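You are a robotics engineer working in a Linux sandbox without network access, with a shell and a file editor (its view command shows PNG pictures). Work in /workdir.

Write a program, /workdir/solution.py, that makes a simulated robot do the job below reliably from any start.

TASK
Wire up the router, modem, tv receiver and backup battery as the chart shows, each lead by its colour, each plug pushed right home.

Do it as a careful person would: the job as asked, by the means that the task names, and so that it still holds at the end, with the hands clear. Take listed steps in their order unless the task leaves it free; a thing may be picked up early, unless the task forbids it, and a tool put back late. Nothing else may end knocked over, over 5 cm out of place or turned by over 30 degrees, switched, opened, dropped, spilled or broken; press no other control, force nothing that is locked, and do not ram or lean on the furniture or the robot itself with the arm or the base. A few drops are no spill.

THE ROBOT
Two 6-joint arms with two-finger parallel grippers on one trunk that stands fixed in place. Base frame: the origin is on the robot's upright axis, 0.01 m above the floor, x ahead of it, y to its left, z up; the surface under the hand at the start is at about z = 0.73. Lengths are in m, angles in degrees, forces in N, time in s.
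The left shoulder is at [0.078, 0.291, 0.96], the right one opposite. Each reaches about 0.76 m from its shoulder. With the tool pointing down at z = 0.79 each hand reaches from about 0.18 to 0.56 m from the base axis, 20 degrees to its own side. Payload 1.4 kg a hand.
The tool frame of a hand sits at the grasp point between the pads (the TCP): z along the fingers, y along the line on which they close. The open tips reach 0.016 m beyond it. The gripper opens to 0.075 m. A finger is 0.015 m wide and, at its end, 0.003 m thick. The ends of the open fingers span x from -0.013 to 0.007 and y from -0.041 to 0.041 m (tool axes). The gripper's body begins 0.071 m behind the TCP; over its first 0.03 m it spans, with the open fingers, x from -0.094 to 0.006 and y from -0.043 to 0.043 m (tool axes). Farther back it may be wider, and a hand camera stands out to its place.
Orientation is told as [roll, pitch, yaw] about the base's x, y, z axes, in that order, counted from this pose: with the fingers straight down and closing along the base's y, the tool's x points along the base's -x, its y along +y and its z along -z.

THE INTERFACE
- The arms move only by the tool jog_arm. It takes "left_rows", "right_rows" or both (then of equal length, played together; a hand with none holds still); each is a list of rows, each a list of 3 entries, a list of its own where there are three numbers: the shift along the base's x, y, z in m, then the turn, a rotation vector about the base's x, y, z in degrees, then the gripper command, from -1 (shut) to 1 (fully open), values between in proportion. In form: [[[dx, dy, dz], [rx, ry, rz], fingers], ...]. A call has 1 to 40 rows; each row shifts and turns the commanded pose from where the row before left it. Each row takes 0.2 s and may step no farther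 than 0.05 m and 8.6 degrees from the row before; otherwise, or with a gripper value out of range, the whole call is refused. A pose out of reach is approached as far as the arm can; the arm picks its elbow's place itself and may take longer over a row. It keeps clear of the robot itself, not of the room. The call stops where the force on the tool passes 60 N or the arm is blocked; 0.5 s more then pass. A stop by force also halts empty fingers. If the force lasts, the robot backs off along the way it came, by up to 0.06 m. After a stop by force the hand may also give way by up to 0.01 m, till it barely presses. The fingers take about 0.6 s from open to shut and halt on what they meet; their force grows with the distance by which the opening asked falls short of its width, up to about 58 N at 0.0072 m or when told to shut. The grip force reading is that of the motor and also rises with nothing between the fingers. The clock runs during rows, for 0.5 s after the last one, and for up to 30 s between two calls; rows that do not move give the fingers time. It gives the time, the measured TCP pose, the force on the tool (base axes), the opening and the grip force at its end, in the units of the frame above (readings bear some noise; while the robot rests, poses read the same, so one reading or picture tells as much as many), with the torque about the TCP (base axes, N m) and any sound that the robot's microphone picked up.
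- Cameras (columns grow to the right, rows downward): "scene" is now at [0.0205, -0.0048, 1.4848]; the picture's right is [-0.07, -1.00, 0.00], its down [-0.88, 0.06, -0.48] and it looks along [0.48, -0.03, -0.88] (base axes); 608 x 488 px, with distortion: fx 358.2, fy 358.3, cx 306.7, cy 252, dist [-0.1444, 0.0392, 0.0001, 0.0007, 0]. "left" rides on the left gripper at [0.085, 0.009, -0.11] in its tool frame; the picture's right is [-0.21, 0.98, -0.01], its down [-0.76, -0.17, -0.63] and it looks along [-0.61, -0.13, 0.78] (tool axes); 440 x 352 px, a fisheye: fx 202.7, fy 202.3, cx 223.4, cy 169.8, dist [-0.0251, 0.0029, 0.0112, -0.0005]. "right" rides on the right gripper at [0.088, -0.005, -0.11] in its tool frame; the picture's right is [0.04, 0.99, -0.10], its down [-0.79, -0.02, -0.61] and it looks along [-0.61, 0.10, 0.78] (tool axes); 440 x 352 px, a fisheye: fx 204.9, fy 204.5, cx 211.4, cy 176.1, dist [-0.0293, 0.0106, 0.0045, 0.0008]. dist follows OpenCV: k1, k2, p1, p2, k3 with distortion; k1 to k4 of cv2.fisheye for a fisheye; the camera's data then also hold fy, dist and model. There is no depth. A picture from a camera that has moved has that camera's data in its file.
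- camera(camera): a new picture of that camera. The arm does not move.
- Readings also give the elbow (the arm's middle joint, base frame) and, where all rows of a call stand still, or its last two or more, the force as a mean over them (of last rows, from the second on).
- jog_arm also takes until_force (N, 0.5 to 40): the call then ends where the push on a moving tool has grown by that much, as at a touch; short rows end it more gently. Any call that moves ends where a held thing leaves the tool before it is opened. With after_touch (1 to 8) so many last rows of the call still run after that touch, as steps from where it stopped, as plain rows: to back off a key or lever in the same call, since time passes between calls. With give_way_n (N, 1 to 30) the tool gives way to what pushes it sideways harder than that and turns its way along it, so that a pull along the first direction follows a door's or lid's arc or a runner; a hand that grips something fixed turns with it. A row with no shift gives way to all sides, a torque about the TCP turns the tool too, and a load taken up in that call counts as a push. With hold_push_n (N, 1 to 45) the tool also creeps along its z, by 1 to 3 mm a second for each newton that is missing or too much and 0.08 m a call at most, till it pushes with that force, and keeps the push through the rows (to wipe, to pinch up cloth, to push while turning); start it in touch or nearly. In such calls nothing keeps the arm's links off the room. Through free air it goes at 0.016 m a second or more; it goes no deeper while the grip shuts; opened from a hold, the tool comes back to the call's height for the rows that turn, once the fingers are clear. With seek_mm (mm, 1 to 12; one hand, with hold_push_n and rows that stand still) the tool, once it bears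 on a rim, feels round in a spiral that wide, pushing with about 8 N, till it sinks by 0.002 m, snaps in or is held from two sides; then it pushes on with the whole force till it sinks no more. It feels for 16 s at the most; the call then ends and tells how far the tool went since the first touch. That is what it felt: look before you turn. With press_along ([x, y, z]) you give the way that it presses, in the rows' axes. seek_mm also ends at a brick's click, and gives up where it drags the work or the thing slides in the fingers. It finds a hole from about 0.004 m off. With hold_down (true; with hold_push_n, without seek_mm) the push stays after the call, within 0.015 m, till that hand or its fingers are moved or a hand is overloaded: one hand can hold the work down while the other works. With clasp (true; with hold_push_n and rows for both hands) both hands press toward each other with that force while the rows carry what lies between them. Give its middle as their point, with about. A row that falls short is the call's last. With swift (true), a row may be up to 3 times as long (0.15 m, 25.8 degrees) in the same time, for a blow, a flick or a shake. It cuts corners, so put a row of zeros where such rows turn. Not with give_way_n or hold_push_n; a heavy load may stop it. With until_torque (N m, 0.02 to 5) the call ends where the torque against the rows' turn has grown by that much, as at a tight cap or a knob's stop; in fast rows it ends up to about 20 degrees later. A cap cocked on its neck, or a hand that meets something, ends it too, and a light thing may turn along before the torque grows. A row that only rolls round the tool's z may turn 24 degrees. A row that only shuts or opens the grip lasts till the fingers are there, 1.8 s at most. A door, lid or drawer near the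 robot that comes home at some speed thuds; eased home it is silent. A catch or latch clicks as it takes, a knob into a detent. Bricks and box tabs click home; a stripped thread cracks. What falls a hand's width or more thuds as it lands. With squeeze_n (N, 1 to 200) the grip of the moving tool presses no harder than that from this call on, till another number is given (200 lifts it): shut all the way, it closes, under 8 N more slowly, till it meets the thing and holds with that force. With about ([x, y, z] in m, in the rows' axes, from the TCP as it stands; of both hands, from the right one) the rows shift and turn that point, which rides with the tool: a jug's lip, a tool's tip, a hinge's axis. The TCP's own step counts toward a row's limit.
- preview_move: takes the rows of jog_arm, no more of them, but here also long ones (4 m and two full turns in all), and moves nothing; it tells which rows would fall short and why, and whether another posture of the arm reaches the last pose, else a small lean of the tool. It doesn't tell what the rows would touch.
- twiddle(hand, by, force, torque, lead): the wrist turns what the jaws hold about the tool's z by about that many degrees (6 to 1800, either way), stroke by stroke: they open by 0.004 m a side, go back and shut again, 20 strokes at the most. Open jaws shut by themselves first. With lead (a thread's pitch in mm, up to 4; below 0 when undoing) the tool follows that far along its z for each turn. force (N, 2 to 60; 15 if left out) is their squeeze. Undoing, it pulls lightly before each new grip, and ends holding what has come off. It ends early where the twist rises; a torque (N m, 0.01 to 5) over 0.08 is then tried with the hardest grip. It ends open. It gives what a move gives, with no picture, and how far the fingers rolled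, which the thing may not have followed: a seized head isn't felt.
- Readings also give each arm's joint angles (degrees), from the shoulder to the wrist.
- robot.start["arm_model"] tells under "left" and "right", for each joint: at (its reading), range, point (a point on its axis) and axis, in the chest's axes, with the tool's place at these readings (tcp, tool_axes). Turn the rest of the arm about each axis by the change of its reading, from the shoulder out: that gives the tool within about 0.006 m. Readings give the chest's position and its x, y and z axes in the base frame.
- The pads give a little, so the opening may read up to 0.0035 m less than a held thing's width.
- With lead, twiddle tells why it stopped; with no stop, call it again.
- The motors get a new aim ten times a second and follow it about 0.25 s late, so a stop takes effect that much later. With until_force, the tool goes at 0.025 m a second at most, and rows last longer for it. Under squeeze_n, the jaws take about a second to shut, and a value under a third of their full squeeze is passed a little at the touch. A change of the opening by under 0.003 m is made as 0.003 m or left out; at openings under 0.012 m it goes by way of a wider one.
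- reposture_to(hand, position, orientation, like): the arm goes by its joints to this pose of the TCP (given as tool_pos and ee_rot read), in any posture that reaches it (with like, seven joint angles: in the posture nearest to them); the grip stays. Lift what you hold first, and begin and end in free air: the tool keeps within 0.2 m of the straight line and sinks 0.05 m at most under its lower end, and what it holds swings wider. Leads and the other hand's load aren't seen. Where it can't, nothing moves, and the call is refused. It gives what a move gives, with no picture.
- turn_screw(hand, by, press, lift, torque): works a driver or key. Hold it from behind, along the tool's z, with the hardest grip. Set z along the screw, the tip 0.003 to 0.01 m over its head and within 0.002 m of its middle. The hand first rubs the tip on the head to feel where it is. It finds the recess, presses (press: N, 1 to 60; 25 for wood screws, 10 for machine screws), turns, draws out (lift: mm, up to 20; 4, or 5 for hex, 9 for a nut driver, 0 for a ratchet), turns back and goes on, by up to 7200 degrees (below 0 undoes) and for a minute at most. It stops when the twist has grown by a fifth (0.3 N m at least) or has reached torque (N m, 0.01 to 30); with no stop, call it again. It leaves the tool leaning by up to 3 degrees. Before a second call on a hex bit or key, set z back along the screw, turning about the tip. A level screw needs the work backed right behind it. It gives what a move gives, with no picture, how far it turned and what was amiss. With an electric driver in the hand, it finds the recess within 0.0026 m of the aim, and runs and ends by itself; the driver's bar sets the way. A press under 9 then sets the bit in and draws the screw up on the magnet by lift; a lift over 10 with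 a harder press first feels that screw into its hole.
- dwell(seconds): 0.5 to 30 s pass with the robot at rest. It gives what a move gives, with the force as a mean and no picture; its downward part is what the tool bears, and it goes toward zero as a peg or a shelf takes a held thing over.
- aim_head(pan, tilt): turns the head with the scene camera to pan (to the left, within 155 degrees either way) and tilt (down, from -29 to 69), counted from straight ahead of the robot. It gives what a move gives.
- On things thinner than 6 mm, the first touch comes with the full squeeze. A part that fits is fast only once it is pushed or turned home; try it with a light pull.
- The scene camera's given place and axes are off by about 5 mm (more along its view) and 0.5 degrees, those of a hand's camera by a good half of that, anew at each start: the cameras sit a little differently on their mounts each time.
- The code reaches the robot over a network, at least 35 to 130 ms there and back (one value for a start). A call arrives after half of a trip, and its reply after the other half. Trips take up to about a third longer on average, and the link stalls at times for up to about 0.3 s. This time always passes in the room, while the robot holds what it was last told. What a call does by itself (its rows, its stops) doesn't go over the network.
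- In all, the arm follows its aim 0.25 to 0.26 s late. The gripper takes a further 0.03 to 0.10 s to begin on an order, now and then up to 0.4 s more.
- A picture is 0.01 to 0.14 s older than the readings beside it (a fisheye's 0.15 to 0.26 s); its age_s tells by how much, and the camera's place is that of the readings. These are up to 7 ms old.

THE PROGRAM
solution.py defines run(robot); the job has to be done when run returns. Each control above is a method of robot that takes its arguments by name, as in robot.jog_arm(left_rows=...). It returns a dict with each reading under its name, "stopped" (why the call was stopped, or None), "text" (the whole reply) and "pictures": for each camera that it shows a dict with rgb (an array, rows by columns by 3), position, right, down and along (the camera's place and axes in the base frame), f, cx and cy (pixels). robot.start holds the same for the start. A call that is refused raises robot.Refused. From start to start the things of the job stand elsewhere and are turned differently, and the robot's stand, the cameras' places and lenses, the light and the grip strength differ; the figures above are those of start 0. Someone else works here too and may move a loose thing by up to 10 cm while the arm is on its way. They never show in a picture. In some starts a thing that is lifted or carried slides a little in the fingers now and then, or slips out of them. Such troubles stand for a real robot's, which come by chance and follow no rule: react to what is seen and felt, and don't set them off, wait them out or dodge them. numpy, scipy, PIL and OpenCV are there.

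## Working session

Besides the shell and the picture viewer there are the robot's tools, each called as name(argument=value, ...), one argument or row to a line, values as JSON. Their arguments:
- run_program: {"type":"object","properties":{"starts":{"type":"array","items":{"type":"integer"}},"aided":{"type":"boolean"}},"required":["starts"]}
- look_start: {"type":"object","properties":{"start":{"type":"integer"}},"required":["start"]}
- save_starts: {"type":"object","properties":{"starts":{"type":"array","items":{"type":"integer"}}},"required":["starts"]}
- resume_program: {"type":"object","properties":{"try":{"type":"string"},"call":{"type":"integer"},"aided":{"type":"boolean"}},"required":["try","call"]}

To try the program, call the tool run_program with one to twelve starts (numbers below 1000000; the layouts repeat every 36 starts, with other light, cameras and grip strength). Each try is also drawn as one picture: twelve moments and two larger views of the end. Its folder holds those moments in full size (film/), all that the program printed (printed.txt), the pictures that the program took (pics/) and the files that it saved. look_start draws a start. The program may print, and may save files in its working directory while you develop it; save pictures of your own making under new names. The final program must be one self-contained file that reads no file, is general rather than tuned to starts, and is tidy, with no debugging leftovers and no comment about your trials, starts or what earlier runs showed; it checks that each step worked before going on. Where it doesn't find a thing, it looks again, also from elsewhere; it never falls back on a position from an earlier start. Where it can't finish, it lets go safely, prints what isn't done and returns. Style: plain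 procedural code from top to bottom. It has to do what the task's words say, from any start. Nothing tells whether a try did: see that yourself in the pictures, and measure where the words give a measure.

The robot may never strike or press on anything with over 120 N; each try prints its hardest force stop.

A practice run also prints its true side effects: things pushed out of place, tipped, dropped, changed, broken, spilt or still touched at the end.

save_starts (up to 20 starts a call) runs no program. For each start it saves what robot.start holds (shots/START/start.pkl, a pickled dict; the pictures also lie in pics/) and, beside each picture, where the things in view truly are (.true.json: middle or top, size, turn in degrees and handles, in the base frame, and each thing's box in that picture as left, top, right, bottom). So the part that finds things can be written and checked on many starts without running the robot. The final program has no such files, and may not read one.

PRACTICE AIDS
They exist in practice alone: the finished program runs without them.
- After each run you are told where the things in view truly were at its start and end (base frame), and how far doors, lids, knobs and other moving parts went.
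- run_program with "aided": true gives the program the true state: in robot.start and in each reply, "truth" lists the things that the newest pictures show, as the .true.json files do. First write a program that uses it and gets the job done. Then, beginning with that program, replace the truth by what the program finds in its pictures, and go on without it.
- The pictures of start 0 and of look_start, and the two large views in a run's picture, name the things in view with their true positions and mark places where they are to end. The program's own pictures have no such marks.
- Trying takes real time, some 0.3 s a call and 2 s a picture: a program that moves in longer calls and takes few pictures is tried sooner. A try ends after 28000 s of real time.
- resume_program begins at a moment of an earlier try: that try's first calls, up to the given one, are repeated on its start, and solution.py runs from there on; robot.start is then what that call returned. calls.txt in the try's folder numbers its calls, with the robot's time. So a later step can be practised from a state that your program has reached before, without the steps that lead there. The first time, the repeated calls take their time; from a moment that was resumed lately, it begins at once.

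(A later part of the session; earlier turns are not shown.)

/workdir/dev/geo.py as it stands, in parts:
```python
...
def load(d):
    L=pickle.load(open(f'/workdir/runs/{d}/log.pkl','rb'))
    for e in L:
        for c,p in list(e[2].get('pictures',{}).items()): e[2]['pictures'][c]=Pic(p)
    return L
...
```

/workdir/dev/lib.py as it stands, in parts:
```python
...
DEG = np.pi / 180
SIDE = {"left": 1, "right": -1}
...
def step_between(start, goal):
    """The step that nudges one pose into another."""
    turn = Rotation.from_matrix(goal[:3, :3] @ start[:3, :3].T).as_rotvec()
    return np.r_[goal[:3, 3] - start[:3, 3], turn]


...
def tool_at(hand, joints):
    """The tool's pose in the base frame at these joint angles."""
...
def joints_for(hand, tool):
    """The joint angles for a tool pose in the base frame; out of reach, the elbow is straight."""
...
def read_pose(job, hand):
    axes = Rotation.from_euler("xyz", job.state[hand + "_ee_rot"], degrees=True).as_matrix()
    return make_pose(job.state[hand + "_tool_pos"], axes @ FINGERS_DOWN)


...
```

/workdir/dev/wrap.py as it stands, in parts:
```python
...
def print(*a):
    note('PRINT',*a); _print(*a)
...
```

```bash
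cd /workdir/dev; cat src/30_arm.py; cat x1.py; cat build.py wrap.py geo.py mont.py
```

```text
# ---------------------------------------------------------------- the arms

# Joint angles count from the posture with the upper arm upright, the forearm ahead and the tool down.
FINGERS_DOWN = np.diag([-1.0, 1, -1])
LINKS = np.array([[20, 0, 0], [0, 0, 264], [245, 0, 60], [0, 0, -74], [0, 0, 0], [-44, 0, -166.3]]) * MM
JOINT_TURNS = (rot_z, rot_y, rot_y, rot_y, rot_x, rot_z)
JOINT_RANGE = np.array([[-148, 148], [-88, 118], [-76, 85], [-178, -2], [-88, 88], [-118, 118]]) * DEG

# The fingers are wedges. Their outline in the tool's frame, in mm: by z, the thickness and the front edge's x.
FINGER_BACK, FINGER_END = 6, 16
FINGER_Z = [-60, -45, -30, -15, 0, 13, 16]
FINGER_THICKNESS = [27, 21, 14.8, 8.5, 4.7, 2.7, 2.2]
FINGER_FRONT = [-75, -52, -39.5, -30, -20, -8, -3]

# What the readings may be off by: the row's place and yaw, then for each arm its joints' zeros and their sag.
ERROR_SIZES = np.r_[[8 * MM] * 3, 0.7 * DEG, np.tile(np.array([1, 1.5, 1.5, 2.5, 2.5, 3, 1, 1, 1]) * DEG, 2)]
ERRORS_OF = {"left": slice(4, 13), "right": slice(13, 22)}


def shoulder_of(hand):
    return np.array([0.06, 0.3 * SIDE[hand], 0.96])


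def tool_at(hand, joints):
    """The tool's pose in the base frame at these joint angles."""
    place, axes = shoulder_of(hand), np.eye(3)
    for turn, angle, link in zip(JOINT_TURNS, joints, LINKS):
        axes = axes @ turn(angle)
        place = place + axes @ link
    return make_pose(place, axes @ FINGERS_DOWN)


def joints_for(hand, tool):
    """The joint angles for a tool pose in the base frame; out of reach, the elbow is straight."""
    axes = tool[:3, :3] @ FINGERS_DOWN
    wrist = tool[:3, 3] - axes @ LINKS[5] - shoulder_of(hand)
    swing = np.arctan2(wrist[1], wrist[0])
    m = rot_z(-swing) @ axes
    pitch, lean, roll = np.arctan2(m[0, 2], m[2, 2]), -np.arcsin(m[1, 2]), np.arctan2(m[1, 0], m[1, 1])
    out, _, up = rot_z(-swing) @ wrist - LINKS[0] - rot_y(pitch) @ LINKS[3]
    upper, fore = LINKS[1, 2], np.linalg.norm(LINKS[2])
    bend = np.arccos(np.clip((out ** 2 + up ** 2 - upper ** 2 - fore ** 2) / (2 * upper * fore), -1, 1))
    lift = np.arctan2(out, up) - np.arctan2(fore * np.sin(bend), upper + fore * np.cos(bend))
    elbow = bend - np.arctan2(LINKS[2, 0], LINKS[2, 2])
    return np.array([swing, lift, elbow, pitch - lift - elbow, lean, roll])


def joint_errors(errors, hand, joints):
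    """How far the joints truly are from their readings: zeros, and sag by the weight that each bears."""
    zeros, sag = np.split(errors[ERRORS_OF[hand]], [6])
    upper, fore, tool = np.cumsum(joints[1:4])
    loads = np.array([0.6 * np.sin(upper) + 0.4 * np.cos(fore), np.cos(fore) - 0.3 * np.sin(tool), -np.sin(tool)])
    return zeros + np.r_[0, sag * loads, 0, 0]


def row_pose(job, errors):
    return nudged(job.row, np.r_[errors[:3], 0, 0, errors[3]])


def true_pose(job, hand, reading, errors=None):
    """Where in the row's frame the tool truly is when it reads like this."""
    errors = job.errors if errors is None else errors
    joints = joints_for(hand, reading)
    return inverse(row_pose(job, errors)) @ tool_at(hand, joints + joint_errors(errors, hand, joints))


def joints_to_read(job, hand, tool):
    """The joint readings at which the tool truly has this pose in the row's frame."""
    joints = joints_for(hand, row_pose(job, job.errors) @ tool)
    return joints - joint_errors(job.errors, hand, joints)


def leeway(job, hand, tool):
    """How far the joint nearest to its end is from it, with the tool at this pose."""
    joints = joints_to_read(job, hand, tool)
    room = np.minimum(joints - JOINT_RANGE[:, 0], JOINT_RANGE[:, 1] - joints)
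    return (room - np.array([0, 0, 12, 0, 0, 0]) * DEG).min()


def learn(job, misfit, noise):
    """Improves the known errors by one measurement; misfit(errors) is nought where they explain it."""
    errors = job.errors
    for _ in range(2):
        miss = misfit(errors)
        slopes = np.transpose([(misfit(errors + step) - miss) / 1e-5 for step in 1e-5 * np.eye(len(errors))])
        gain = job.doubt @ slopes.T @ np.linalg.inv(slopes @ job.doubt @ slopes.T + noise)
        errors = job.errors - gain @ (miss + slopes @ (job.errors - errors))
    job.errors, job.doubt = errors, job.doubt - gain @ slopes @ job.doubt


def read_pose(job, hand):
    axes = Rotation.from_euler("xyz", job.state[hand + "_ee_rot"], degrees=True).as_matrix()
    return make_pose(job.state[hand + "_tool_pos"], axes @ FINGERS_DOWN)


def tool_now(job, hand):
    return true_pose(job, hand, read_pose(job, hand))


def force_now(job, hand):
    return job.row[:3, :3].T @ job.state[hand + "_ft_force"]


def tips_in_tool(tilt):
    """The fingertips' frame: between their lowest corners, level when the fingers lean ahead by the tilt."""
    return make_pose(np.array([FINGER_BACK, 0, FINGER_END]) * MM, FINGERS_DOWN @ rot_y(tilt))


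def tool_for(place, yaw, tilt):
    """The tool pose with the fingertips at a place, leaning by the tilt toward the heading yaw."""
    return make_pose(place, rot_z(yaw)) @ inverse(tips_in_tool(tilt))


def finger_corners(opening, side, margin=0.0):
    """Points in the tool's frame whose hull holds one finger, grown by a margin in mm."""
    return np.vstack([corners((front, FINGER_BACK), side * (opening / 2 / MM + np.array([-margin, thick + margin])), [z + margin])
                      for z, thick, front in zip(FINGER_Z, FINGER_THICKNESS, FINGER_FRONT)]) * MM


# ---------------------------------------------------------------- moving

def fell_short(reply):
    return any("out of reach" in key for key in reply)


def send(job, hand, steps, **options):
    """Plays steps (shift and rotation vector, base axes) on one hand; tells whether all were made."""
    fingers = float(np.clip(job.opening[hand] / 0.0375 - 1, -1, 1))
    for first in range(0, len(steps), 40):
        part = steps[first:first + 40]
        rows = [[step[:3].tolist(), (step[3:] / DEG).tolist(), fingers] for step in part]
        job.state = job.robot.jog_arm(**{hand + "_rows": rows}, **options)
        if job.state["stopped"] or fell_short(job.state) or "hold_push_n" in options:
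            job.aim[hand] = read_pose(job, hand)
            return False
        for step in part:
            job.aim[hand] = nudged(job.aim[hand], step)
    return True


def steps_through(aims, stride):
    steps = []
    for start, goal in zip(aims, aims[1:]):
        step = step_between(start, goal)
        count = max(1, int(np.ceil(max(np.linalg.norm(step[:3]) / stride, np.linalg.norm(step[3:]) / (8 * DEG)))))
        steps += [step / count] * count
    return steps


def move(job, hand, *poses, stride=0.035, **options):
    """Takes the tool through true poses in the row's frame."""
    aims = [tool_at(hand, joints_to_read(job, hand, pose)) for pose in poses]
    return send(job, hand, steps_through([job.aim[hand]] + aims, stride), **options)


def set_fingers(job, hand, opening, rows=1, **options):
    job.opening[hand] = opening
    send(job, hand, [np.zeros(6)] * rows, **options)


def look(job, camera):
    if camera in SIDE:
        send(job, camera, [np.zeros(6)])
    return job.robot.camera(camera=camera)["pictures"][camera]


# ---------------------------------------------------------------- placing the hands by their cameras

def clear_of_hand(job, hand, picture, margin=2.0):
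    """Which pixels of a hand's picture show neither the hand nor the dark outside the lens."""
    mask = np.zeros(picture["rgb"].shape[:2], np.uint8)
    cv2.circle(mask, (round(picture["cx"]), round(picture["cy"])), 212, 1, -1)
    for side in (1, -1):
        outline = project(picture, job.mount[hand], finger_corners(job.state[hand + "_grip_width"], side, margin))
        for first in range(0, len(outline) - 4, 4):
            paint_hull(mask, outline[first:first + 8], 0)
    body = corners((-94, 8), np.linspace(-1, 1, 7) * (35 + 500 * job.state[hand + "_grip_width"]), (-58, -200)) * MM
    paint_hull(mask, project(picture, job.mount[hand], body), 0)
    return mask > 0


def finger_edges(opening):
    """Points on the fingers' outline as their camera sees it, with points just along and just outside it."""
    def outline(z, out):
        half = opening / 2 / MM
        outer = np.c_[z * 0 + FINGER_BACK, half + np.interp(z, FINGER_Z, FINGER_THICKNESS) + out, z]
        inner = np.c_[np.interp(z, FINGER_Z, FINGER_FRONT), z * 0 + half - out, z][5:]
        end = [[FINGER_BACK, half + 1.1 + z[-1] - 13, FINGER_END + out]] * 4
        one = np.vstack([outer, inner, end]) * MM
        return np.vstack([one, one * [1, -1, 1]])
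    z = np.linspace(-44, 13, 20)
    return outline(z, 0), outline(z + 0.1, 0), outline(z, 0.1)


def find_mount(picture, grey, told, opening):
    """Where a hand's camera truly sits on the tool, by the outline of the dark fingers."""
    points, along, outside = finger_edges(opening)
    pixels = project(picture, told, points)
    normals = unit(project(picture, told, along) - pixels)[:, ::-1] * [1, -1]
    normals *= np.sign(((project(picture, told, outside) - pixels) * normals).sum(1))[:, None]

    def rise(at):
        return sample(grey, at + normals) - sample(grey, at - normals)

    shifts = corners(range(-18, 19), range(-18, 19), [0])[:, None, :2]
    pixels = pixels + shifts[np.clip(rise(pixels + shifts), -10, 25).sum(1).argmax()]
    slack, step = np.repeat([3 * MM, 0.4 * DEG], 3), np.zeros(6)
    for reach in (5, 3, 2):
        tried = pixels + np.arange(-reach, reach + 0.01, 0.125)[:, None, None] * normals
        rises = rise(tried)
        weights = np.maximum(rises - 0.7 * rises.max(0), 1e-9)[..., None]
        edges, clear = (tried * weights).sum(0) / weights.sum(0), rises.max(0) > 12

        def misfit(x):
            across = ((project(picture, nudged(told, x * slack), points) - edges) * normals).sum(1)
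            return np.r_[across * clear / 0.3, x]

        step = least_squares(misfit, step, loss="soft_l1", f_scale=1.5).x
        pixels = project(picture, nudged(told, step * slack), points)
    return nudged(told, step * slack)


def place_hand(job, hand, picture, reading=None, reaches=(7, 3, 2)):
    """The tool's true pose by the boxes in its camera's picture, or None; the arm's errors are learnt from it."""
    reading = read_pose(job, hand) if reading is None else reading
    guess = true_pose(job, hand, reading) @ job.mount[hand]
    fit = place_camera(picture, guess, job.size, reaches, clear_of_hand(job, hand, picture),
                       slack=reaches[0] * MM, size_slack=job.size_doubt)
    if fit is None:
        return None
    if fit.marks >= 8:
        share = job.size_doubt ** 2 / (job.size_doubt ** 2 + 0.001 ** 2)
        job.size += share * (fit.size - job.size)
        job.size_doubt = np.sqrt(job.size_doubt ** 2 + share * (fit.spread[6, 6] - job.size_doubt ** 2))
    noise = 4 * fit.spread[:6, :6] + np.diag(np.repeat([1.5 * MM, 0.4 * DEG], 3) ** 2)
    learn(job, lambda errors: step_between(fit.camera, true_pose(job, hand, reading, errors) @ job.mount[hand]), noise)
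    return fit.camera @ inverse(job.mount[hand])


def calibrate(job, hand):
    """Shows a hand's camera the boxes from several sides, to learn its mount and the arm's errors."""
    side, shots = SIDE[hand], []
    job.opening[hand] = 0.06
    for x, y, z, yaw, tilt in ((-0.14, 0.26, 0.13, -45, 5), (-0.09, 0.2, 0.1, 0, 30), (-0.03, 0.16, 0.13, -10, 55),
                               (-0.06, 0.04, 0.1, -20, 35), (-0.1, 0.08, 0.11, 45, 25), (-0.1, 0.16, 0.16, 10, 0)):
        pose = tool_for([x, y * side, z], yaw * side * DEG, tilt * DEG)
        if leeway(job, hand, pose) > 3 * DEG:
            move(job, hand, pose)
            shots.append((look(job, hand), read_pose(job, hand)))
    brightest = np.sort([grey_of(picture) for picture, _ in shots], axis=0)[-3:].mean(0)
    job.mount[hand] = find_mount(shots[0][0], brightest, job.mount[hand], job.state[hand + "_grip_width"])
    return sum(place_hand(job, hand, *shot, reaches=(30, 8, 3, 2)) is not None for shot in shots)


def park(job, hand):
    """Takes a hand up and out to its side, out of the head camera's view of the table."""
    goal = np.array([80 * SIDE[hand], 5, 5, -10, 0, 0]) * DEG
    raised = shifted(job.aim[hand], [0, 0, max(0, 0.88 - job.aim[hand][2, 3])])
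    start = joints_for(hand, raised)
    if abs(start - goal).max() > 4 * DEG:
        start = np.clip(start, *(JOINT_RANGE + [3 * DEG, -3 * DEG]).T)
        path = [tool_at(hand, joints) for joints in np.linspace(start, goal, 5)]
        send(job, hand, steps_through([job.aim[hand]] + path, 0.048))


def begin(robot):
    """What the program knows, as it stands at the start."""
    job = SimpleNamespace(robot=robot, state=robot.start, opening={hand: 0.06 for hand in SIDE},
                          errors=np.zeros(len(ERROR_SIZES)), doubt=np.diag(ERROR_SIZES ** 2), size_doubt=0.006)
    job.aim = {hand: read_pose(job, hand) for hand in SIDE}
    job.mount = {hand: inverse(job.aim[hand]) @ told_camera(robot.start["pictures"][hand]) for hand in SIDE}
    return job


def truth(job,name):
    out=[]
    W=inverse(row_pose(job,job.errors))
    for t in job.state['truth']:
        if name in t['name'] and 'plug' in t['name']:
            out.append((carry(W,t['centre']),(t['yaw']+90)*DEG+np.arctan2(W[1,0],W[0,0]),t))
    return out
def show(job,h,tag,name):
    s=job.state
    T=tool_now(job,h)@tips_in_tool(30*DEG)
    t=min(truth(job,name),key=lambda t:np.linalg.norm(t[0]-T[:3,3]),default=None)
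    note(tag,'tips',(T[:3,3]/MM).round(1),'plug',t and ((t[0]/MM).round(1),round(t[1]/DEG)%180,t[2]['tilt']),'F',force_now(job,h).round(1),'w',s[h+'_grip_width'],s['stopped'],{k:v for k,v in s.items() if k not in job.robot.start and 'allow' not in k and 'mean' not in k})
def socket(job,i):
    return [on_box(b,[0,s[2],SOCKET_Z],job.size) for b in BOXES for s in b[8]][i]
def startup(robot):
    job=begin(robot)
    for h in SIDE: park(job,h)
    job.row,job.head,job.size=find_row(look(job,'scene'))
    for h in SIDE:
        m=job.mount[h]
        n=calibrate(job,h); park(job,h); note(h,n,job.size,job.size_doubt,step_between(m,job.mount[h])/np.repeat([MM,DEG],3))
    note(job.errors[:3]/MM,job.errors[3:]/DEG,row_pose(job,job.errors)[:3,3])
    look(job,'scene'); send(job,'left',[np.zeros(6)])
    return job
def run(robot):
    job=startup(robot)
    h='left';TILT=30*DEG
    for n,(p,yaw,t) in enumerate(truth(job,'green')[::-1]):
        d=np.array([np.cos(yaw),np.sin(yaw),0]);g=p*[1,1,0]-0.009*d
        job.opening[h]=0.028
        move(job,h,tool_for(g+[0,0,.12],yaw,TILT),tool_for(g+[0,0,.02],yaw,TILT));look(job,h)
        move(job,h,tool_for(g+[0,0,-.012],yaw,TILT),stride=0.004,until_force=8);show(job,h,'down','green');look(job,h);show(job,h,'down','green')
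        set_fingers(job,h,0,2);show(job,h,'shut','green');look(job,h)
        move(job,h,tool_for(g+[0,0,.05],yaw,TILT));look(job,h);show(job,h,'up','green')
        S=socket(job,[4,6][n])
        P=tool_for(S+[-0.06,0,-0.006],0,TILT)
        move(job,h,shifted(P,[-.03,0,0.02]),P)
        for it in range(4):
            T=place_hand(job,h,look(job,h));show(job,h,'pre','green')
            G=tool_for(S+[-0.045,0,-0.006],0,TILT)
            e=step_between(T,G);note('err',e/np.repeat([MM,DEG],3))
            P=nudged(P,e*(1 if it==0 else .7))
            if it<3: move(job,h,P)
        ax=job.row[:3,0]
        if n==0:
            for i in range(16):
                send(job,h,[np.r_[ax*0.003,0,0,0]]);show(job,h,'push','green')
                if i%3==2: T=place_hand(job,h,look(job,h)); note(((T@tips_in_tool(TILT))[:3,3]-S)/MM)
                if force_now(job,h)[0]<-35: break
        else:
            send(job,h,[np.zeros(6)]*10,hold_push_n=25,seek_mm=5,press_along=ax.tolist());show(job,h,'seek','green');note(job.state['text'])
        T=place_hand(job,h,look(job,h)); note(((T@tips_in_tool(TILT))[:3,3]-S)/MM);show(job,h,'after','green')
        set_fingers(job,h,0.026);show(job,h,'open','green')
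        move(job,h,shifted(tool_now(job,h),[-.015,0,.04]));look(job,h);show(job,h,'away','green')
        move(job,h,shifted(tool_now(job,h),[-.05,0,.08]))
    park(job,h);look(job,'scene')
import sys,glob
src=''.join(open(f).read() for f in sorted(glob.glob('/workdir/dev/src/*.py'))).rstrip()+'\n'
open('/workdir/dev/lib.py','w').write(src)
if len(sys.argv)>1:
    if sys.argv[1]=='final': open('/workdir/solution.py','w').write(src)
    else: open('/workdir/solution.py','w').write(src+'\n\n'+''.join(open('/workdir/dev/'+f).read() for f in sys.argv[1:] if f!='dev')+open('/workdir/dev/wrap.py').read())


import pickle as _pk, sys as _sys, traceback as _tb, copy as _cp
np.set_printoptions(precision=4,suppress=True,linewidth=200)
_JOB=[None]
class _Log:
    def __init__(s,robot):
        s.r=robot; s.log=[('start',{},dict(robot.start),None,'')]; s.start=robot.start; s.Refused=robot.Refused
    def __getattr__(s,n):
        f=getattr(s.r,n)
        def g(**k):
            r=f(**k); j=_JOB[0]; snap=None
            if j is not None:
                snap=_cp.deepcopy({a:b for a,b in vars(j).items() if a not in('robot','scene','clutter')}) if n=='camera' else {'aim':dict(j.aim)}
            e=dict(r)
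            if n=='camera': e['pictures']={c:{a:b for a,b in p.items() if a!='rgb'}|{'png':cv2.imencode('.png',p['rgb'])[1]} for c,p in r['pictures'].items()}
            s.log.append((n,k,e,snap,'/'.join(x.name for x in _tb.extract_stack()[-7:-1])))
            return r
        return g
_run=run; _begin=begin; _print=print; _OUT=[None]
def begin(robot):
    _JOB[0]=_begin(robot); return _JOB[0]
def note(*a):
    j=_JOB[0]; _print(f"[{len(j.robot.log)-1} {j.state['clock']}]" if j else '',*a,file=_OUT[0],flush=True)
def print(*a):
    note('PRINT',*a); _print(*a)
def run(robot):
    R=_Log(robot); _OUT[0]=open('out.txt','w')
    try: _run(R)
    except Exception: note(_tb.format_exc()); raise
    finally:
        _pk.dump(R.log,open('log.pkl','wb')); _OUT[0].close()
import numpy as np, cv2, pickle, json
from scipy.spatial.transform import Rotation as Rot
np.set_printoptions(precision=4,suppress=True,linewidth=200)
class Pic(dict):
    def __missing__(s,k):
        if k!='rgb': raise KeyError(k)
        return cv2.imdecode(s['png'],1)
def load(d):
    L=pickle.load(open(f'/workdir/runs/{d}/log.pkl','rb'))
    for e in L:
        for c,p in list(e[2].get('pictures',{}).items()): e[2]['pictures'][c]=Pic(p)
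    return L
def jobat(L,i):
    from types import SimpleNamespace
    import copy
    return SimpleNamespace(**copy.deepcopy(L[i][3]))
def pics(L,cam): return [(i,e[2]['pictures'][cam]) for i,e in enumerate(L) if cam in e[2].get('pictures',{})]
def campose(p): return np.array([p['right'],p['down'],p['along']]).T,np.array(p['position'])
def lens(p,X):
    x,y,z=X[...,0],X[...,1],X[...,2];k=p['dist']
    if p['model']=='fisheye':
        r=np.hypot(x,y)+1e-12;t=np.arctan2(r,z);t2=t*t
        s=t*(1+t2*(k[0]+t2*(k[1]+t2*(k[2]+t2*k[3]))))/r
        u,v=x*s,y*s
    else:
        x=x/z;y=y/z;r2=x*x+y*y;s=1+r2*(k[0]+r2*(k[1]+r2*k[4]))
        u=x*s+2*k[2]*x*y+k[3]*(r2+2*x*x);v=y*s+k[2]*(r2+2*y*y)+2*k[3]*x*y
    return np.stack([p['f']*u+p['cx'],p['fy']*v+p['cy']],-1)
def proj(p,P,pose=None):
    R,t=pose or campose(p); return lens(p,(np.asarray(P)-t)@R)
def ortho(p,o,du,dv,w,h,pose=None):
    P=np.array(o)+np.arange(w)[None,:,None]*np.array(du)+np.arange(h)[:,None,None]*np.array(dv)
    uv=proj(p,P,pose).astype(np.float32)
    return cv2.remap(p['rgb'],uv[...,0],uv[...,1],cv2.INTER_CUBIC)
def save(f,im): cv2.imwrite(f,im[...,::-1] if im.ndim==3 else im)
import sys
from PIL import Image, ImageDraw
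def mont(files,out,cols=3,scale=1.5,rot=True,crop=None):
    ims=[]
    for f in files:
        im=Image.open(f).convert('RGB')
        if rot and 'scene' not in f and im.size==(440,352): im=im.rotate(180)
        if crop: im=im.crop(crop)
        im=im.resize((int(im.width*scale),int(im.height*scale)),Image.BICUBIC)
        ImageDraw.Draw(im).text((3,3),'/'.join(f.split('/')[-3::2]),fill=(255,255,0))
        ims.append(im)
    w=max(i.width for i in ims);h=max(i.height for i in ims)
    W=Image.new('RGB',(w*cols,h*((len(ims)+cols-1)//cols)))
    for i,im in enumerate(ims): W.paste(im,(w*(i%cols),h*(i//cols)))
    W.save(out)
if __name__=='__main__':
    a=sys.argv[1:]
    crop=None
    if ',' in a[2]: crop=tuple(map(int,a.pop(2).split(',')))
    mont(a[2:],'/tmp/m.png',int(a[0]),float(a[1]),crop=crop)
```

View /workdir/start0/pics/000_scene.png

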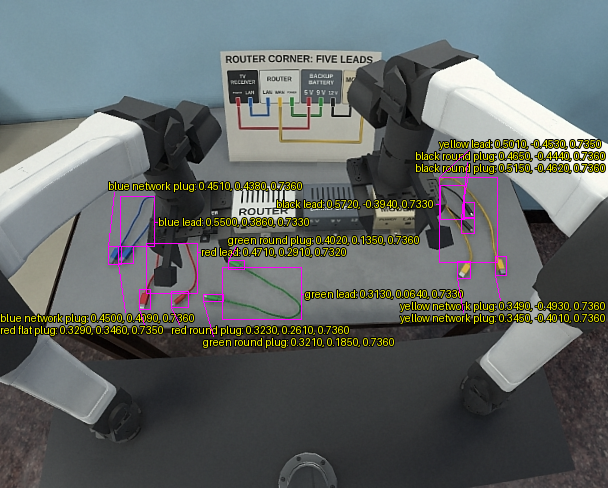

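```bash
cd /workdir; ls runs; ls runs/007*; cat runs/007*/out.txt | cut -c1-260; cat shots/0/pics/*scene*.true.json | head -120
```

```text
003_start0
004_start0
004_start1
004_start10
004_start11
004_start2
004_start3
004_start4
004_start5
004_start6
004_start7
004_start8
004_start9
005_start0
006_start0
007_start0
calls.txt
film
film.png
log.pkl
out.txt
pics
printed.txt
solution.py
[22 30.8] left 6 0.9988891694454651 0.001047383596749596 [-1.8085  2.129   0.3178 -0.0583  0.3083  0.0529]
[41 54.1] right 6 0.9993308212502696 0.0007604675787278236 [-0.1312 -1.1337  3.5511 -0.2175  0.1553 -0.1152]
[41 54.1] [ 0.3167 -6.7205 -2.0457] [-0.6423 -0.312  -1.3718  0.514  -1.0162 -0.2189  2.2279  0.0765  0.2491  0.5932 -0.7999 -0.233  -0.059   0.893  -0.2925  3.246  -0.0967 -0.0459  0.5364] [ 0.4838 -0.0276  0.7345]
[47 63.0] down tips [-92.3 146.9   1.9] plug (array([-90.3, 158. ,   1.5]), 60, 90) F [-1.6  0.9  6.4] w 0.0279 None {}
[49 63.8] down tips [-92.3 146.9   2. ] plug (array([-90.3, 158. ,   1.5]), 60, 90) F [-1.2  1.8  7.9] w 0.0279 None {}
[50 65.2] shut tips [-91.1 146.1   2. ] plug (array([-91.4, 158.9,   1.5]), 61, 90) F [-1.4  0.9  6.4] w 0.0111 None {}
[55 68.0] up tips [-99.2 148.6  43. ] plug (array([-98.5, 160.6,  41.5]), 61, 90) F [ 0.3  0.7 -2.5] w 0.0111 None {}
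[58 71.6] pre tips [-65.1  36.1  22.3] plug (array([-61.9,  43.2,  20.7]), 1, 90) F [-4.   2.9  1.4] w 0.0111 None {}
[58 71.6] err [20.9598 -2.0587  2.1193 -1.1348  1.2612 -0.2636]
[61 73.5] pre tips [-40.2  30.3  26. ] plug (array([-36.9,  38. ,  24.9]), 0, 89) F [-4.7  2.8  1.2] w 0.0111 None {}
[61 73.5] err [-3.9681  3.178  -2.8925  0.6671  0.4404  0.1678]
[64 75.5] pre tips [-42.6  32.   25.1] plug (array([-39.2,  39.2,  23.9]), 0, 89) F [-2.6  0.5  0.7] w 0.0111 None {}
[64 75.5] err [-2.0481  1.9185 -1.8912  0.5366  0.1301  0.2159]
[67 77.4] pre tips [-44.2  33.   24. ] plug (array([-41.5,  40.3,  23. ]), 0, 88) F [-3.   3.2  0.3] w 0.0111 None {}
[67 77.4] err [-0.8612  0.9546 -0.8424  0.2031 -0.1267  0.212 ]
[68 78.5] push tips [-43.1  33.3  23.4] plug (array([-40.5,  40.3,  23. ]), 0, 88) F [-7.8  5.   1.4] w 0.0111 None {}
[69 79.4] push tips [-38.9  32.9  23.8] plug (array([-35.5,  40.6,  23. ]), 0, 88) F [-6.8  5.   0.6] w 0.0111 None {}
[70 80.2] push tips [-36.5  32.7  23.2] plug (array([-33.5,  40.7,  23. ]), 0, 88) F [-4.1  3.1  1. ] w 0.0111 None {}
[72 81.0] [-36.589   -1.2957  -5.4513]
[73 82.1] push tips [-32.3  33.8  24. ] plug (array([-29.7,  41.1,  23. ]), 0, 89) F [-4.2  2.4  0.4] w 0.0111 None {}
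[74 82.9] push tips [-30.2  34.3  23.8] plug (array([-27.8,  42.2,  23. ]), 0, 88) F [-9.1  5.6  1. ] w 0.0111 None {}
[75 83.8] push tips [-29.6  34.7  23.9] plug (array([-26.8,  42.3,  23. ]), 0, 88) F [-7.4  3.5  1. ] w 0.0111 None {}
[77 84.6] [-29.9387   0.3153  -4.3889]
[78 85.7] push tips [-29.4  34.9  24.1] plug (array([-26.9,  42.4,  24. ]), 0, 87) F [-8.4  5.   2. ] w 0.0111 None {}
[79 86.5] push tips [-29.4  35.1  24.4] plug (array([-26.9,  42.4,  24. ]), 0, 87) F [-7.4  3.9  2.7] w 0.0111 None {}
[80 87.3] push tips [-29.2  35.1  24.6] plug (array([-26.9,  42.4,  24. ]), 0, 86) F [-8.6  3.7  2.6] w 0.0111 None {}
[82 88.2] [-30.054    0.6259  -3.3421]
[83 89.2] push tips [-28.9  35.3  24.7] plug (array([-27. ,  42.6,  24. ]), 179, 86) F [-6.5  0.7  5. ] w 0.0111 None {}
[84 90.0] push tips [-28.9  35.4  24.8] plug (array([-27. ,  42.6,  24. ]), 179, 86) F [-8.5  5.1  5.1] w 0.0111 None {}
[85 90.9] push tips [-28.7  35.6  24.9] plug (array([-27. ,  42.6,  25. ]), 179, 85) F [-14.6   7.2   6. ] w 0.0111 None {}
[87 91.7] [-30.0699   0.8337  -2.4552]
[88 92.8] push tips [-28.7  35.8  25.3] plug (array([-27.1,  42.7,  25.1]), 179, 84) F [-11.9   5.1   5. ] w 0.0111 None {}
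[89 93.6] push tips [-28.6  35.7  25.4] plug (array([-27.1,  42.7,  25.1]), 179, 84) F [-11.    4.3   5.2] w 0.0111 None {}
[90 94.5] push tips [-28.5  35.7  25.5] plug (array([-27.1,  42.7,  25.1]), 179, 83) F [-14.1   6.5   6.2] w 0.0111 None {}
[92 95.3] [-29.902    1.1139  -1.6861]
[93 96.4] push tips [-28.5  35.8  25.8] plug (array([-27.3,  43. ,  25.1]), 178, 83) F [-12.1   4.7   5.9] w 0.0111 None {}
[95 97.2] [-29.8474   1.2112  -1.5944]
[95 97.2] after tips [-28.6  35.8  25.9] plug (array([-27.4,  43.2,  25.1]), 178, 83) F [-12.4   3.3   5.7] w 0.0111 None {}
[96 98.5] open tips [-20.5  33.   27.6] plug (array([-27.4,  42.2,  17.1]), 3, 105) F [-11.1   2.3   5.3] w 0.026 None {}
[99 100.3] away tips [-33.8  31.9  62.5] plug (array([-27.4,  42.2,  17.1]), 3, 105) F [ 4.2 -2.7 -1.2] w 0.026 None {}
[104 108.6] down tips [-175.9  192.1   -0.7] plug (array([-174.5,  196. ,    2.1]), 75, 90) F [ 0.1 -0.6  0.4] w 0.0292 stopped in row 9 (left hand): the force on the tool changed by as much as was asked; the commanded pose now lies on the row's line, as far a
[106 109.5] down tips [-176.   191.7   -0.8] plug (array([-174.5,  196. ,    2.1]), 75, 90) F [-0.2  0.1  0.9] w 0.0292 None {}
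[107 110.8] shut tips [-175.9  191.    -0.7] plug (array([-178.5,  195.8,    2.1]), 77, 90) F [-0.3 -0.6  1.2] w 0.0111 None {}
[112 113.7] up tips [-179.4  195.    44.7] plug (array([-182.6,  198.6,   47.1]), 77, 90) F [-1.3  0.3 -1.5] w 0.0109 None {}
[115 117.7] pre tips [-61.4 -83.3  25.7] plug (array([-65.5, -74.5,  24.1]), 1, 90) F [-4.7  5.6  0.9] w 0.0109 None {}
[115 117.7] err [16.3611 -3.2284 -1.7336 -0.5813  0.5434 -0.2947]
[118 119.6] pre tips [-41.8 -89.9  25.5] plug (array([-45. , -80.6,  24.1]), 0, 90) F [-6.3  6.4  1.2] w 0.0109 None {}
[118 119.6] err [-3.2952  3.2983 -2.1103  0.6216  0.9277  0.015 ]
[121 121.5] pre tips [-43.5 -88.4  24.4] plug (array([-47. , -79.8,  23.1]), 0, 89) F [-4.9  5.5 -0.4] w 0.0109 None {}
[121 121.5] err [-1.8106  1.8497 -1.4842  0.1644  0.2779  0.0454]
[124 123.4] pre tips [-44.4 -87.8  23.7] plug (array([-47.9, -80. ,  23.1]), 0, 89) F [ 1.1 -0.7  0.4] w 0.0109 None {}
[124 123.4] err [-1.1779  1.6852 -0.9198  0.1714 -0.0478  0.0903]
[125 143.8] seek tips [-22.6 -84.8  22.3] plug (array([-28. , -77.9,  23.1]), 179, 84) F [-8.9  2.4  4.3] w 0.0109 None {'left hand out of reach, approached as far as the arm can': 'row 10 (row 10: the arm is stretched; short by 0.0 m and 0.0 degrees)', 'the l
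[125 143.8] clock: 143.8
left_tool_pos: [0.4583, -0.1056, 0.7715]
left_ee_rot: [3.5, -24.0, -7.7]
left_ft_force: [-8.8, 2.8, 4.3]
left_mean force: [-9.06, 4.75, 3.76]
left_ft_torque: [-0.06, -0.36, 0.16]
left_grip_width: 0.0109
left_finger_force: 58.3
left_joint angles: [48.1, 81.2, 0.0, 19.9, 62.4, 108.0, 38.5]
left_elbow: [0.2481, 0.091, 1.0009]
left hand out of reach, approached as far as the arm can: row 10 (row 10: the arm is stretched; short by 0.0 m and 0.0 degrees)
right_tool_pos: [0.1016, -0.5479, 0.9967]
right_ee_rot: [-0.4, 0.7, -80.1]
right_ft_force: [0.0, 0.6, -1.0]
right_mean force: [0.09, 0.01, -0.19]
right_ft_torque: [-0.02, -0.02, -0.02]
right_grip_width: 0.0601
right_finger_force: 0.1
right_joint angles: [-80.2, 5.8, 0.0, 94.9, 80.1, 90.4, 0.0]
right_elbow: [0.0679, -0.3459, 1.2231]
left joints allow a turn about the tool's z of: [0.0, -10.0]
the left tool went since the first touch: [-0.0002, 0.0002, 0.0002]
chest position: [-0.0003, 0.0001, 0.9598]
chest axes: [[1.0, 0.0, 0.0002], [0.0, 1.0, 0.0], [-0.0002, 0.0, 1.0]]
head pan, tilt: [-4.1, 61.5]
[127 144.7] [-24.2223  -0.3497  -4.6693]
[127 144.7] after tips [-22.9 -84.8  22.5] plug (array([-28.2, -77.5,  22.8]), 179, 84) F [-8.1  2.7  3.9] w 0.0109 None {}
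[128 145.9] open tips [-25.2 -89.6  22.5] plug (array([-31.2, -77.7,   7.8]), 4, 93) F [-7.9  2.3  4.6] w 0.026 None {}
[131 147.8] away tips [-23.9 -90.7  41.8] plug (array([-31.2, -77.7,   7.8]), 4, 93) F [ 4.1 -4.2 -1.6] w 0.026 None {}
{"time_s": 0.0, "things": [{"name": "blue lead", "centre": [0.55, 0.386, 0.733], "corners": [[0.615, 0.353, 0.732], [0.621, 0.385, 0.732], [0.472, 0.43, 0.736], [0.47, 0.398, 0.736]], "top_z": 0.736, "box": [120, 196, 154, 246]}, {"name": "blue network plug", "centre": [0.45, 0.409, 0.736], "size": [0.014, 0.012, 0.05], "yaw": 61.0, "tilt": 90, "foot_top_z": [0.73, 0.742], "box": [118, 246, 133, 263]}, {"name": "blue network plug", "centre": [0.451, 0.438, 0.736], "size": [0.014, 0.012, 0.05], "yaw": 70.0, "tilt": 90, "foot_top_z": [0.73, 0.742], "box": [108, 246, 121, 264]}, {"name": "red lead", "centre": [0.471, 0.291, 0.732], "corners": [[0.34, 0.242, 0.736], [0.588, 0.279, 0.732], [0.589, 0.313, 0.732], [0.35, 0.343, 0.735]], "top_z": 0.736, "box": [146, 243, 197, 293]}, {"name": "red round plug", "centre": [0.323, 0.261, 0.736], "size": [0.012, 0.012, 0.046], "yaw": 41.0, "tilt": 90, "foot_top_z": [0.73, 0.743], "box": [171, 291, 188, 307]}, {"name": "red flat plug", "centre": [0.329, 0.346, 0.735], "size": [0.016, 0.01, 0.046], "yaw": 81.0, "tilt": 90, "foot_top_z": [0.73, 0.74], "box": [139, 289, 150, 309]}, {"name": "green lead", "centre": [0.313, 0.064, 0.733], "corners": [[0.29, -0.008, 0.732], [0.391, 0.118, 0.736], [0.315, 0.165, 0.736], [0.265, 0.013, 0.732]], "top_z": 0.736, "box": [222, 267, 301, 319]}, {"name": "green round plug", "centre": [0.321, 0.185, 0.736], "size": [0.012, 0.012, 0.046], "yaw": -17.0, "tilt": 90, "foot_top_z": [0.73, 0.742], "box": [203, 294, 223, 301]}, {"name": "green round plug", "centre": [0.402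, 0.135, 0.736], "size": [0.012, 0.012, 0.046], "yaw": -33.0, "tilt": 90, "foot_top_z": [0.73, 0.742], "box": [228, 260, 244, 269]}, {"name": "black lead", "centre": [0.572, -0.394, 0.733], "corners": [[0.535, -0.457, 0.736], [0.627, -0.356, 0.732], [0.604, -0.333, 0.732], [0.484, -0.434, 0.736]], "top_z": 0.736, "box": [440, 185, 464, 219]}, {"name": "black round plug", "centre": [0.515, -0.462, 0.736], "size": [0.012, 0.012, 0.046], "yaw": 103.0, "tilt": 90, "foot_top_z": [0.73, 0.743], "box": [463, 202, 474, 217]}, {"name": "black round plug", "centre": [0.465, -0.444, 0.736], "size": [0.012, 0.012, 0.046], "yaw": 119.0, "tilt": 90, "foot_top_z": [0.73, 0.742], "box": [461, 218, 474, 233]}, {"name": "yellow lead", "centre": [0.501, -0.453, 0.735], "corners": [[0.371, -0.493, 0.736], [0.615, -0.458, 0.732], [0.613, -0.411, 0.735], [0.361, -0.417, 0.736]], "top_z": 0.74, "box": [439, 177, 497, 262]}, {"name": "yellow network plug", "centre": [0.349, -0.493, 0.736], "size": [0.014, 0.012, 0.05], "yaw": 90.0, "tilt": 90, "foot_top_z": [0.73, 0.742], "box": [495, 256, 506, 275]}, {"name": "yellow network plug", "centre": [0.345, -0.401, 0.736], "size": [0.014, 0.012, 0.05], "yaw": 46.0, "tilt": 90, "foot_top_z": [0.73, 0.742], "box": [457, 261, 470, 278]}]}
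```

```bash
cd /workdir/dev; cat > k1.py <<'E'
from lib import *
from geo import load
np.set_printoptions(precision=3,suppress=True,linewidth=200)
L=load('007_start0')
def jac(h,q):
    T=tool_at(h,q)
    return np.transpose([step_between(T,tool_at(h,q+1e-5*e))/1e-5 for e in np.eye(6)])
for h in SIDE:
  D=[];Tq=[];I=[];Q=[]
  for i,e in enumerate(L[:-1]):
    if e[0]!='jog_arm' or h+'_rows' not in e[1] or i>103: continue
    s=e[2]; aim=L[i+1][3]['aim'][h]
    job=SimpleNamespace(state=s)
    q=joints_for(h,read_pose(job,h)); qa=joints_for(h,aim)
    tau=jac(h,q).T@np.r_[s[h+'_ft_force'],s[h+'_ft_torque']]
    D.append(qa-q);Tq.append(-tau);I.append(i);Q.append(q)
    if h=='left': print(i,(qa-q)/DEG,-tau)
  D=np.array(D);Tq=np.array(Tq)
  for j in range(6):
    A=np.c_[D[:,j],np.ones(len(D))];c=np.linalg.lstsq(A,Tq[:,j],rcond=None)[0];print(h,j,c,np.std(A@c-Tq[:,j]),np.std(Tq[:,j]))
E
python3 k1.py
```

```text
1 [ 0.099  0.504 -0.945  0.84  -0.401 -0.099] [ 0.127 -0.257 -0.83  -0.435  0.051 -0.082]
4 [-0.242  0.728 -0.87  -0.119 -0.334 -0.454] [-0.088  0.109 -0.034 -0.164 -0.103 -0.118]
5 [-0.137  0.699 -0.833 -0.135 -0.321 -0.259] [-0.346 -0.309 -0.794 -0.547 -0.155 -0.078]
7 [-0.287 -0.633  0.554 -0.657  0.72   0.386] [-0.135  0.609  1.321  0.709 -0.038  0.047]
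8 [-0.324 -0.617  0.53  -0.63   0.786  0.334] [-0.288 -0.15   0.738  0.584 -0.072  0.087]
10 [ 0.022  0.01   0.379 -0.409 -0.162 -0.538] [-0.442  0.941  1.231  0.526 -0.176 -0.012]
11 [ 0.016  0.018  0.403 -0.451 -0.238 -0.594] [-0.124  0.457  0.923  0.433 -0.009 -0.062]
13 [ 0.106  0.632 -1.032  0.663 -0.618  0.276] [-0.588 -0.829 -2.83  -1.772 -0.315  0.166]
14 [ 0.184  0.546 -0.81   0.573 -0.839  0.138] [-0.541 -0.51  -1.837 -1.185 -0.315  0.191]
16 [ 0.32   0.732 -0.939  0.815  0.179  0.409] [-0.473 -1.61  -3.41  -2.172  0.069  0.458]
17 [ 0.324  0.67  -0.793  0.638  0.165  0.185] [-0.032 -0.888 -1.993 -1.289  0.095  0.25 ]
19 [ 0.181  0.773 -0.887  0.85  -0.527 -0.088] [ 0.331  0.227  0.412  0.251  0.096 -0.147]
20 [ 0.173  0.757 -0.832  0.726 -0.477  0.02 ] [ 0.153 -0.958 -2.08  -1.354 -0.103  0.119]
22 [ 0.315 -0.558 -0.498  1.552 -0.703 -0.315] [ 0.057  0.296  1.792  1.383  0.002 -0.09 ]
43 [ 0.318 -0.535 -0.546  1.577 -0.703 -0.318] [ 0.232  0.248  1.336  1.034  0.147 -0.121]
44 [-0.183  0.626  0.457 -0.335  0.759  0.269] [-0.174  0.778  0.256 -0.218 -0.135  0.127]
45 [-0.182  0.562  0.597 -0.527  0.757  0.212] [-0.019  0.442  0.077 -0.194 -0.01   0.089]
47 [-0.093  2.012  0.599 -1.893  0.662  0.162] [-0.078  1.905  0.412 -0.46  -0.164  0.057]
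48 [-0.093  2.027  0.601 -1.91   0.662  0.162] [-0.392  2.431  0.669 -0.477 -0.365  0.095]
50 [ 0.109  1.954  0.629 -1.629  0.272  0.088] [-0.083  1.782  0.321 -0.578 -0.114  0.158]
51 [ 0.109  1.954  0.629 -1.629  0.272  0.088] [-0.051  1.786  0.633 -0.329 -0.212  0.127]
53 [ 0.461 -1.008 -0.116 -0.067  0.231 -0.491] [-0.539 -1.476 -1.59  -0.545 -0.004  0.114]
54 [ 0.448 -1.004 -0.172  0.107  0.23  -0.418] [-0.241 -0.829 -0.472  0.066  0.027  0.004]
56 [ 0.506  0.556 -0.565 -0.575 -0.857 -0.617] [-0.254 -0.633 -2.2   -1.518 -0.219  0.177]
57 [ 0.496  0.582 -0.585 -0.577 -0.853 -0.607] [-0.06  -0.403 -1.62  -1.144 -0.109  0.117]
59 [ 0.51   0.522 -0.634  0.676 -0.788 -0.344] [ 0.009 -0.929 -2.965 -1.993 -0.109  0.138]
60 [ 0.504  0.502 -0.535  0.544 -0.871 -0.354] [ 0.129 -0.408 -1.644 -1.136 -0.061  0.079]
62 [ 0.385  0.564 -0.334  0.354 -0.421 -0.22 ] [-0.082  0.647  1.121  0.659 -0.012 -0.129]
63 [ 0.362  0.529 -0.265  0.237 -0.36  -0.221] [ 0.468 -0.098 -0.671 -0.486  0.105 -0.021]
65 [ 0.376  0.409  0.119 -0.23  -0.172 -0.131] [-0.217  0.166 -0.468 -0.448 -0.124  0.071]
66 [ 0.357  0.396  0.117 -0.209 -0.166 -0.114] [-0.444 -0.659 -1.52  -0.977 -0.19   0.117]
68 [ 0.455  0.575 -0.354 -0.06  -0.188 -0.327] [ 0.083 -1.051 -3.017 -2.028 -0.021  0.127]
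69 [ 0.436  0.438 -0.045 -0.166 -0.27  -0.383] [-0.231 -1.229 -2.888 -1.855 -0.116  0.113]
70 [ 0.519  0.481 -0.32   0.134 -0.353 -0.44 ] [-0.182 -0.411 -1.543 -1.047 -0.136  0.071]
71 [ 0.519  0.493 -0.316  0.118 -0.353 -0.44 ] [ 0.068 -0.97  -1.901 -1.165  0.031  0.023]
73 [ 0.387  0.531 -0.204  0.013 -0.477 -0.402] [ 0.084 -0.627 -1.571 -1.009 -0.032  0.026]
74 [ 0.408  0.623 -0.405  0.004 -0.48  -0.363] [ 0.069 -1.411 -3.516 -2.305 -0.101  0.125]
75 [ 0.452  0.74  -0.435 -0.542 -0.251 -0.338] [ 0.445 -0.918 -2.532 -1.697  0.051  0.032]
76 [ 0.444  0.737 -0.403 -0.569 -0.248 -0.331] [ 0.269 -0.377 -1.942 -1.397 -0.022  0.037]
78 [ 0.542  0.825 -0.353 -1.295 -0.043 -0.292] [ 0.164 -0.851 -2.956 -2.135 -0.079  0.148]
79 [ 0.68   1.082 -0.66  -1.64   0.091 -0.328] [ 0.293 -0.159 -2.138 -1.672 -0.039  0.059]
80 [ 0.827  1.103 -0.467 -2.508  0.181 -0.34 ] [ 0.673 -0.393 -2.497 -1.922  0.067  0.065]
81 [ 0.836  1.101 -0.438 -2.539  0.177 -0.349] [ 0.933 -0.022 -2.155 -1.778  0.149  0.045]
83 [ 0.933  1.284 -0.67  -2.874  0.319 -0.338] [ 1.347  1.267 -0.719 -1.111  0.223 -0.03 ]
84 [ 1.073  1.503 -0.971 -3.214  0.407 -0.463] [ 0.096  0.686 -2.042 -1.953 -0.171  0.122]
85 [ 1.135  1.415 -0.579 -4.281  0.697 -0.401] [ 0.85   0.01  -3.931 -3.347  0.07   0.147]
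86 [ 1.135  1.449 -0.565 -4.328  0.697 -0.401] [ 1.204  0.204 -2.342 -2.085  0.214  0.026]
88 [ 1.186  1.653 -0.836 -4.677  0.978 -0.34 ] [ 0.997  0.097 -3.057 -2.683  0.142  0.101]
89 [ 1.305  1.704 -0.77  -5.367  1.194 -0.371] [ 1.059  0.497 -2.484 -2.328  0.181  0.045]
90 [ 1.408  1.644 -0.48  -6.307  1.372 -0.41 ] [ 1.028  0.178 -3.62  -3.302  0.17   0.175]
91 [ 1.421  1.639 -0.418 -6.392  1.337 -0.521] [ 1.434  0.761 -2.502 -2.515  0.266  0.061]
93 [ 1.495  2.027 -1.097 -6.295  1.59  -0.428] [ 1.22   0.603 -2.689 -2.619  0.164  0.092]
94 [ 1.495  2.027 -1.097 -6.295  1.59  -0.428] [ 1.891  0.596 -2.566 -2.511  0.455  0.013]
96 [ 1.31   2.02  -1.05  -4.502  1.345 -0.456] [ 1.95   0.626 -2.185 -2.222  0.469  0.028]
97 [-0.201 -0.882  0.521  0.433  0.505  0.103] [ 0.193  1.524  3.58   2.586  0.083 -0.185]
98 [-0.183 -0.947  0.513  0.385  0.494  0.152] [ 0.026  0.21   1.358  1.162  0.056 -0.057]
100 [-0.002 -0.817  0.044  0.711  0.606  0.317] [-0.469  0.639  2.663  2.215 -0.138 -0.173]
101 [ 0.408  0.747  0.907 -1.244  0.132 -0.048] [ 0.168  0.786  0.621  0.019 -0.032  0.009]
102 [ 0.399  0.727  0.96  -1.381  0.161 -0.089] [ 0.299  0.256  0.068 -0.111  0.103  0.06 ]
left 0 [56.56  -0.235] 0.352961069501977 0.5900987007593063
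left 1 [21.097 -0.214] 0.815462052828441 0.8695511656443471
left 2 [108.195  -0.558] 1.3412765983411221 1.7151876864247353
left 3 [21.306 -0.506] 1.0106949323972525 1.2753548879140977
left 4 [ 7.524 -0.024] 0.13827294605871396 0.16251273358645338
left 5 [3.582 0.067] 0.10786053329781607 0.10928087776515276
right 0 [-7.185  0.08 ] 0.2987114366197835 0.3002178590313068
right 1 [-19.743  -0.127] 0.6942234044745433 0.7209869585224277
right 2 [122.905   0.205] 0.9244455911513675 1.5218298792955405
right 3 [-78.296  -0.391] 0.67206080339623 0.9232732212812396
right 4 [-1.009  0.032] 0.12919815521505323 0.12951138247550018
right 5 [10.075 -0.043] 0.11329541987758557 0.138746819289416
```

```bash
cd /workdir/dev; ls ../runs/007_start0/pics | grep png | tr '\n' ' '; cat last.sh
```

```text
000_left.png 000_right.png 000_scene.png 004_scene.png 008_left.png 011_left.png 015_left.png 018_left.png 022_left.png 025_left.png 030_right.png 034_right.png 037_right.png 041_right.png 044_right.png 048_right.png 051_scene.png 056_left.png 059_left.png 063_left.png 066_left.png 070_left.png 073_left.png 076_left.png 080_left.png 085_left.png 091_left.png 097_left.png 102_left.png 108_left.png 111_left.png 116_left.png 121_left.png 124_left.png 128_left.png 131_left.png 135_left.png 138_left.png 141_left.png 145_left.png 149_left.png 153_left.png 157_scene.png cd /workdir; ls -d runs/* | tail -1
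```

```bash
cd /workdir/dev; P=../runs/007_start0/pics; python3 mont.py 3 2.4 120,70,320,250 $P/080_left.png $P/085_left.png $P/091_left.png $P/111_left.png $P/116_left.png $P/059_left.png $P/063_left.png $P/149_left.png $P/153_left.png
```

```text
(no output)
```

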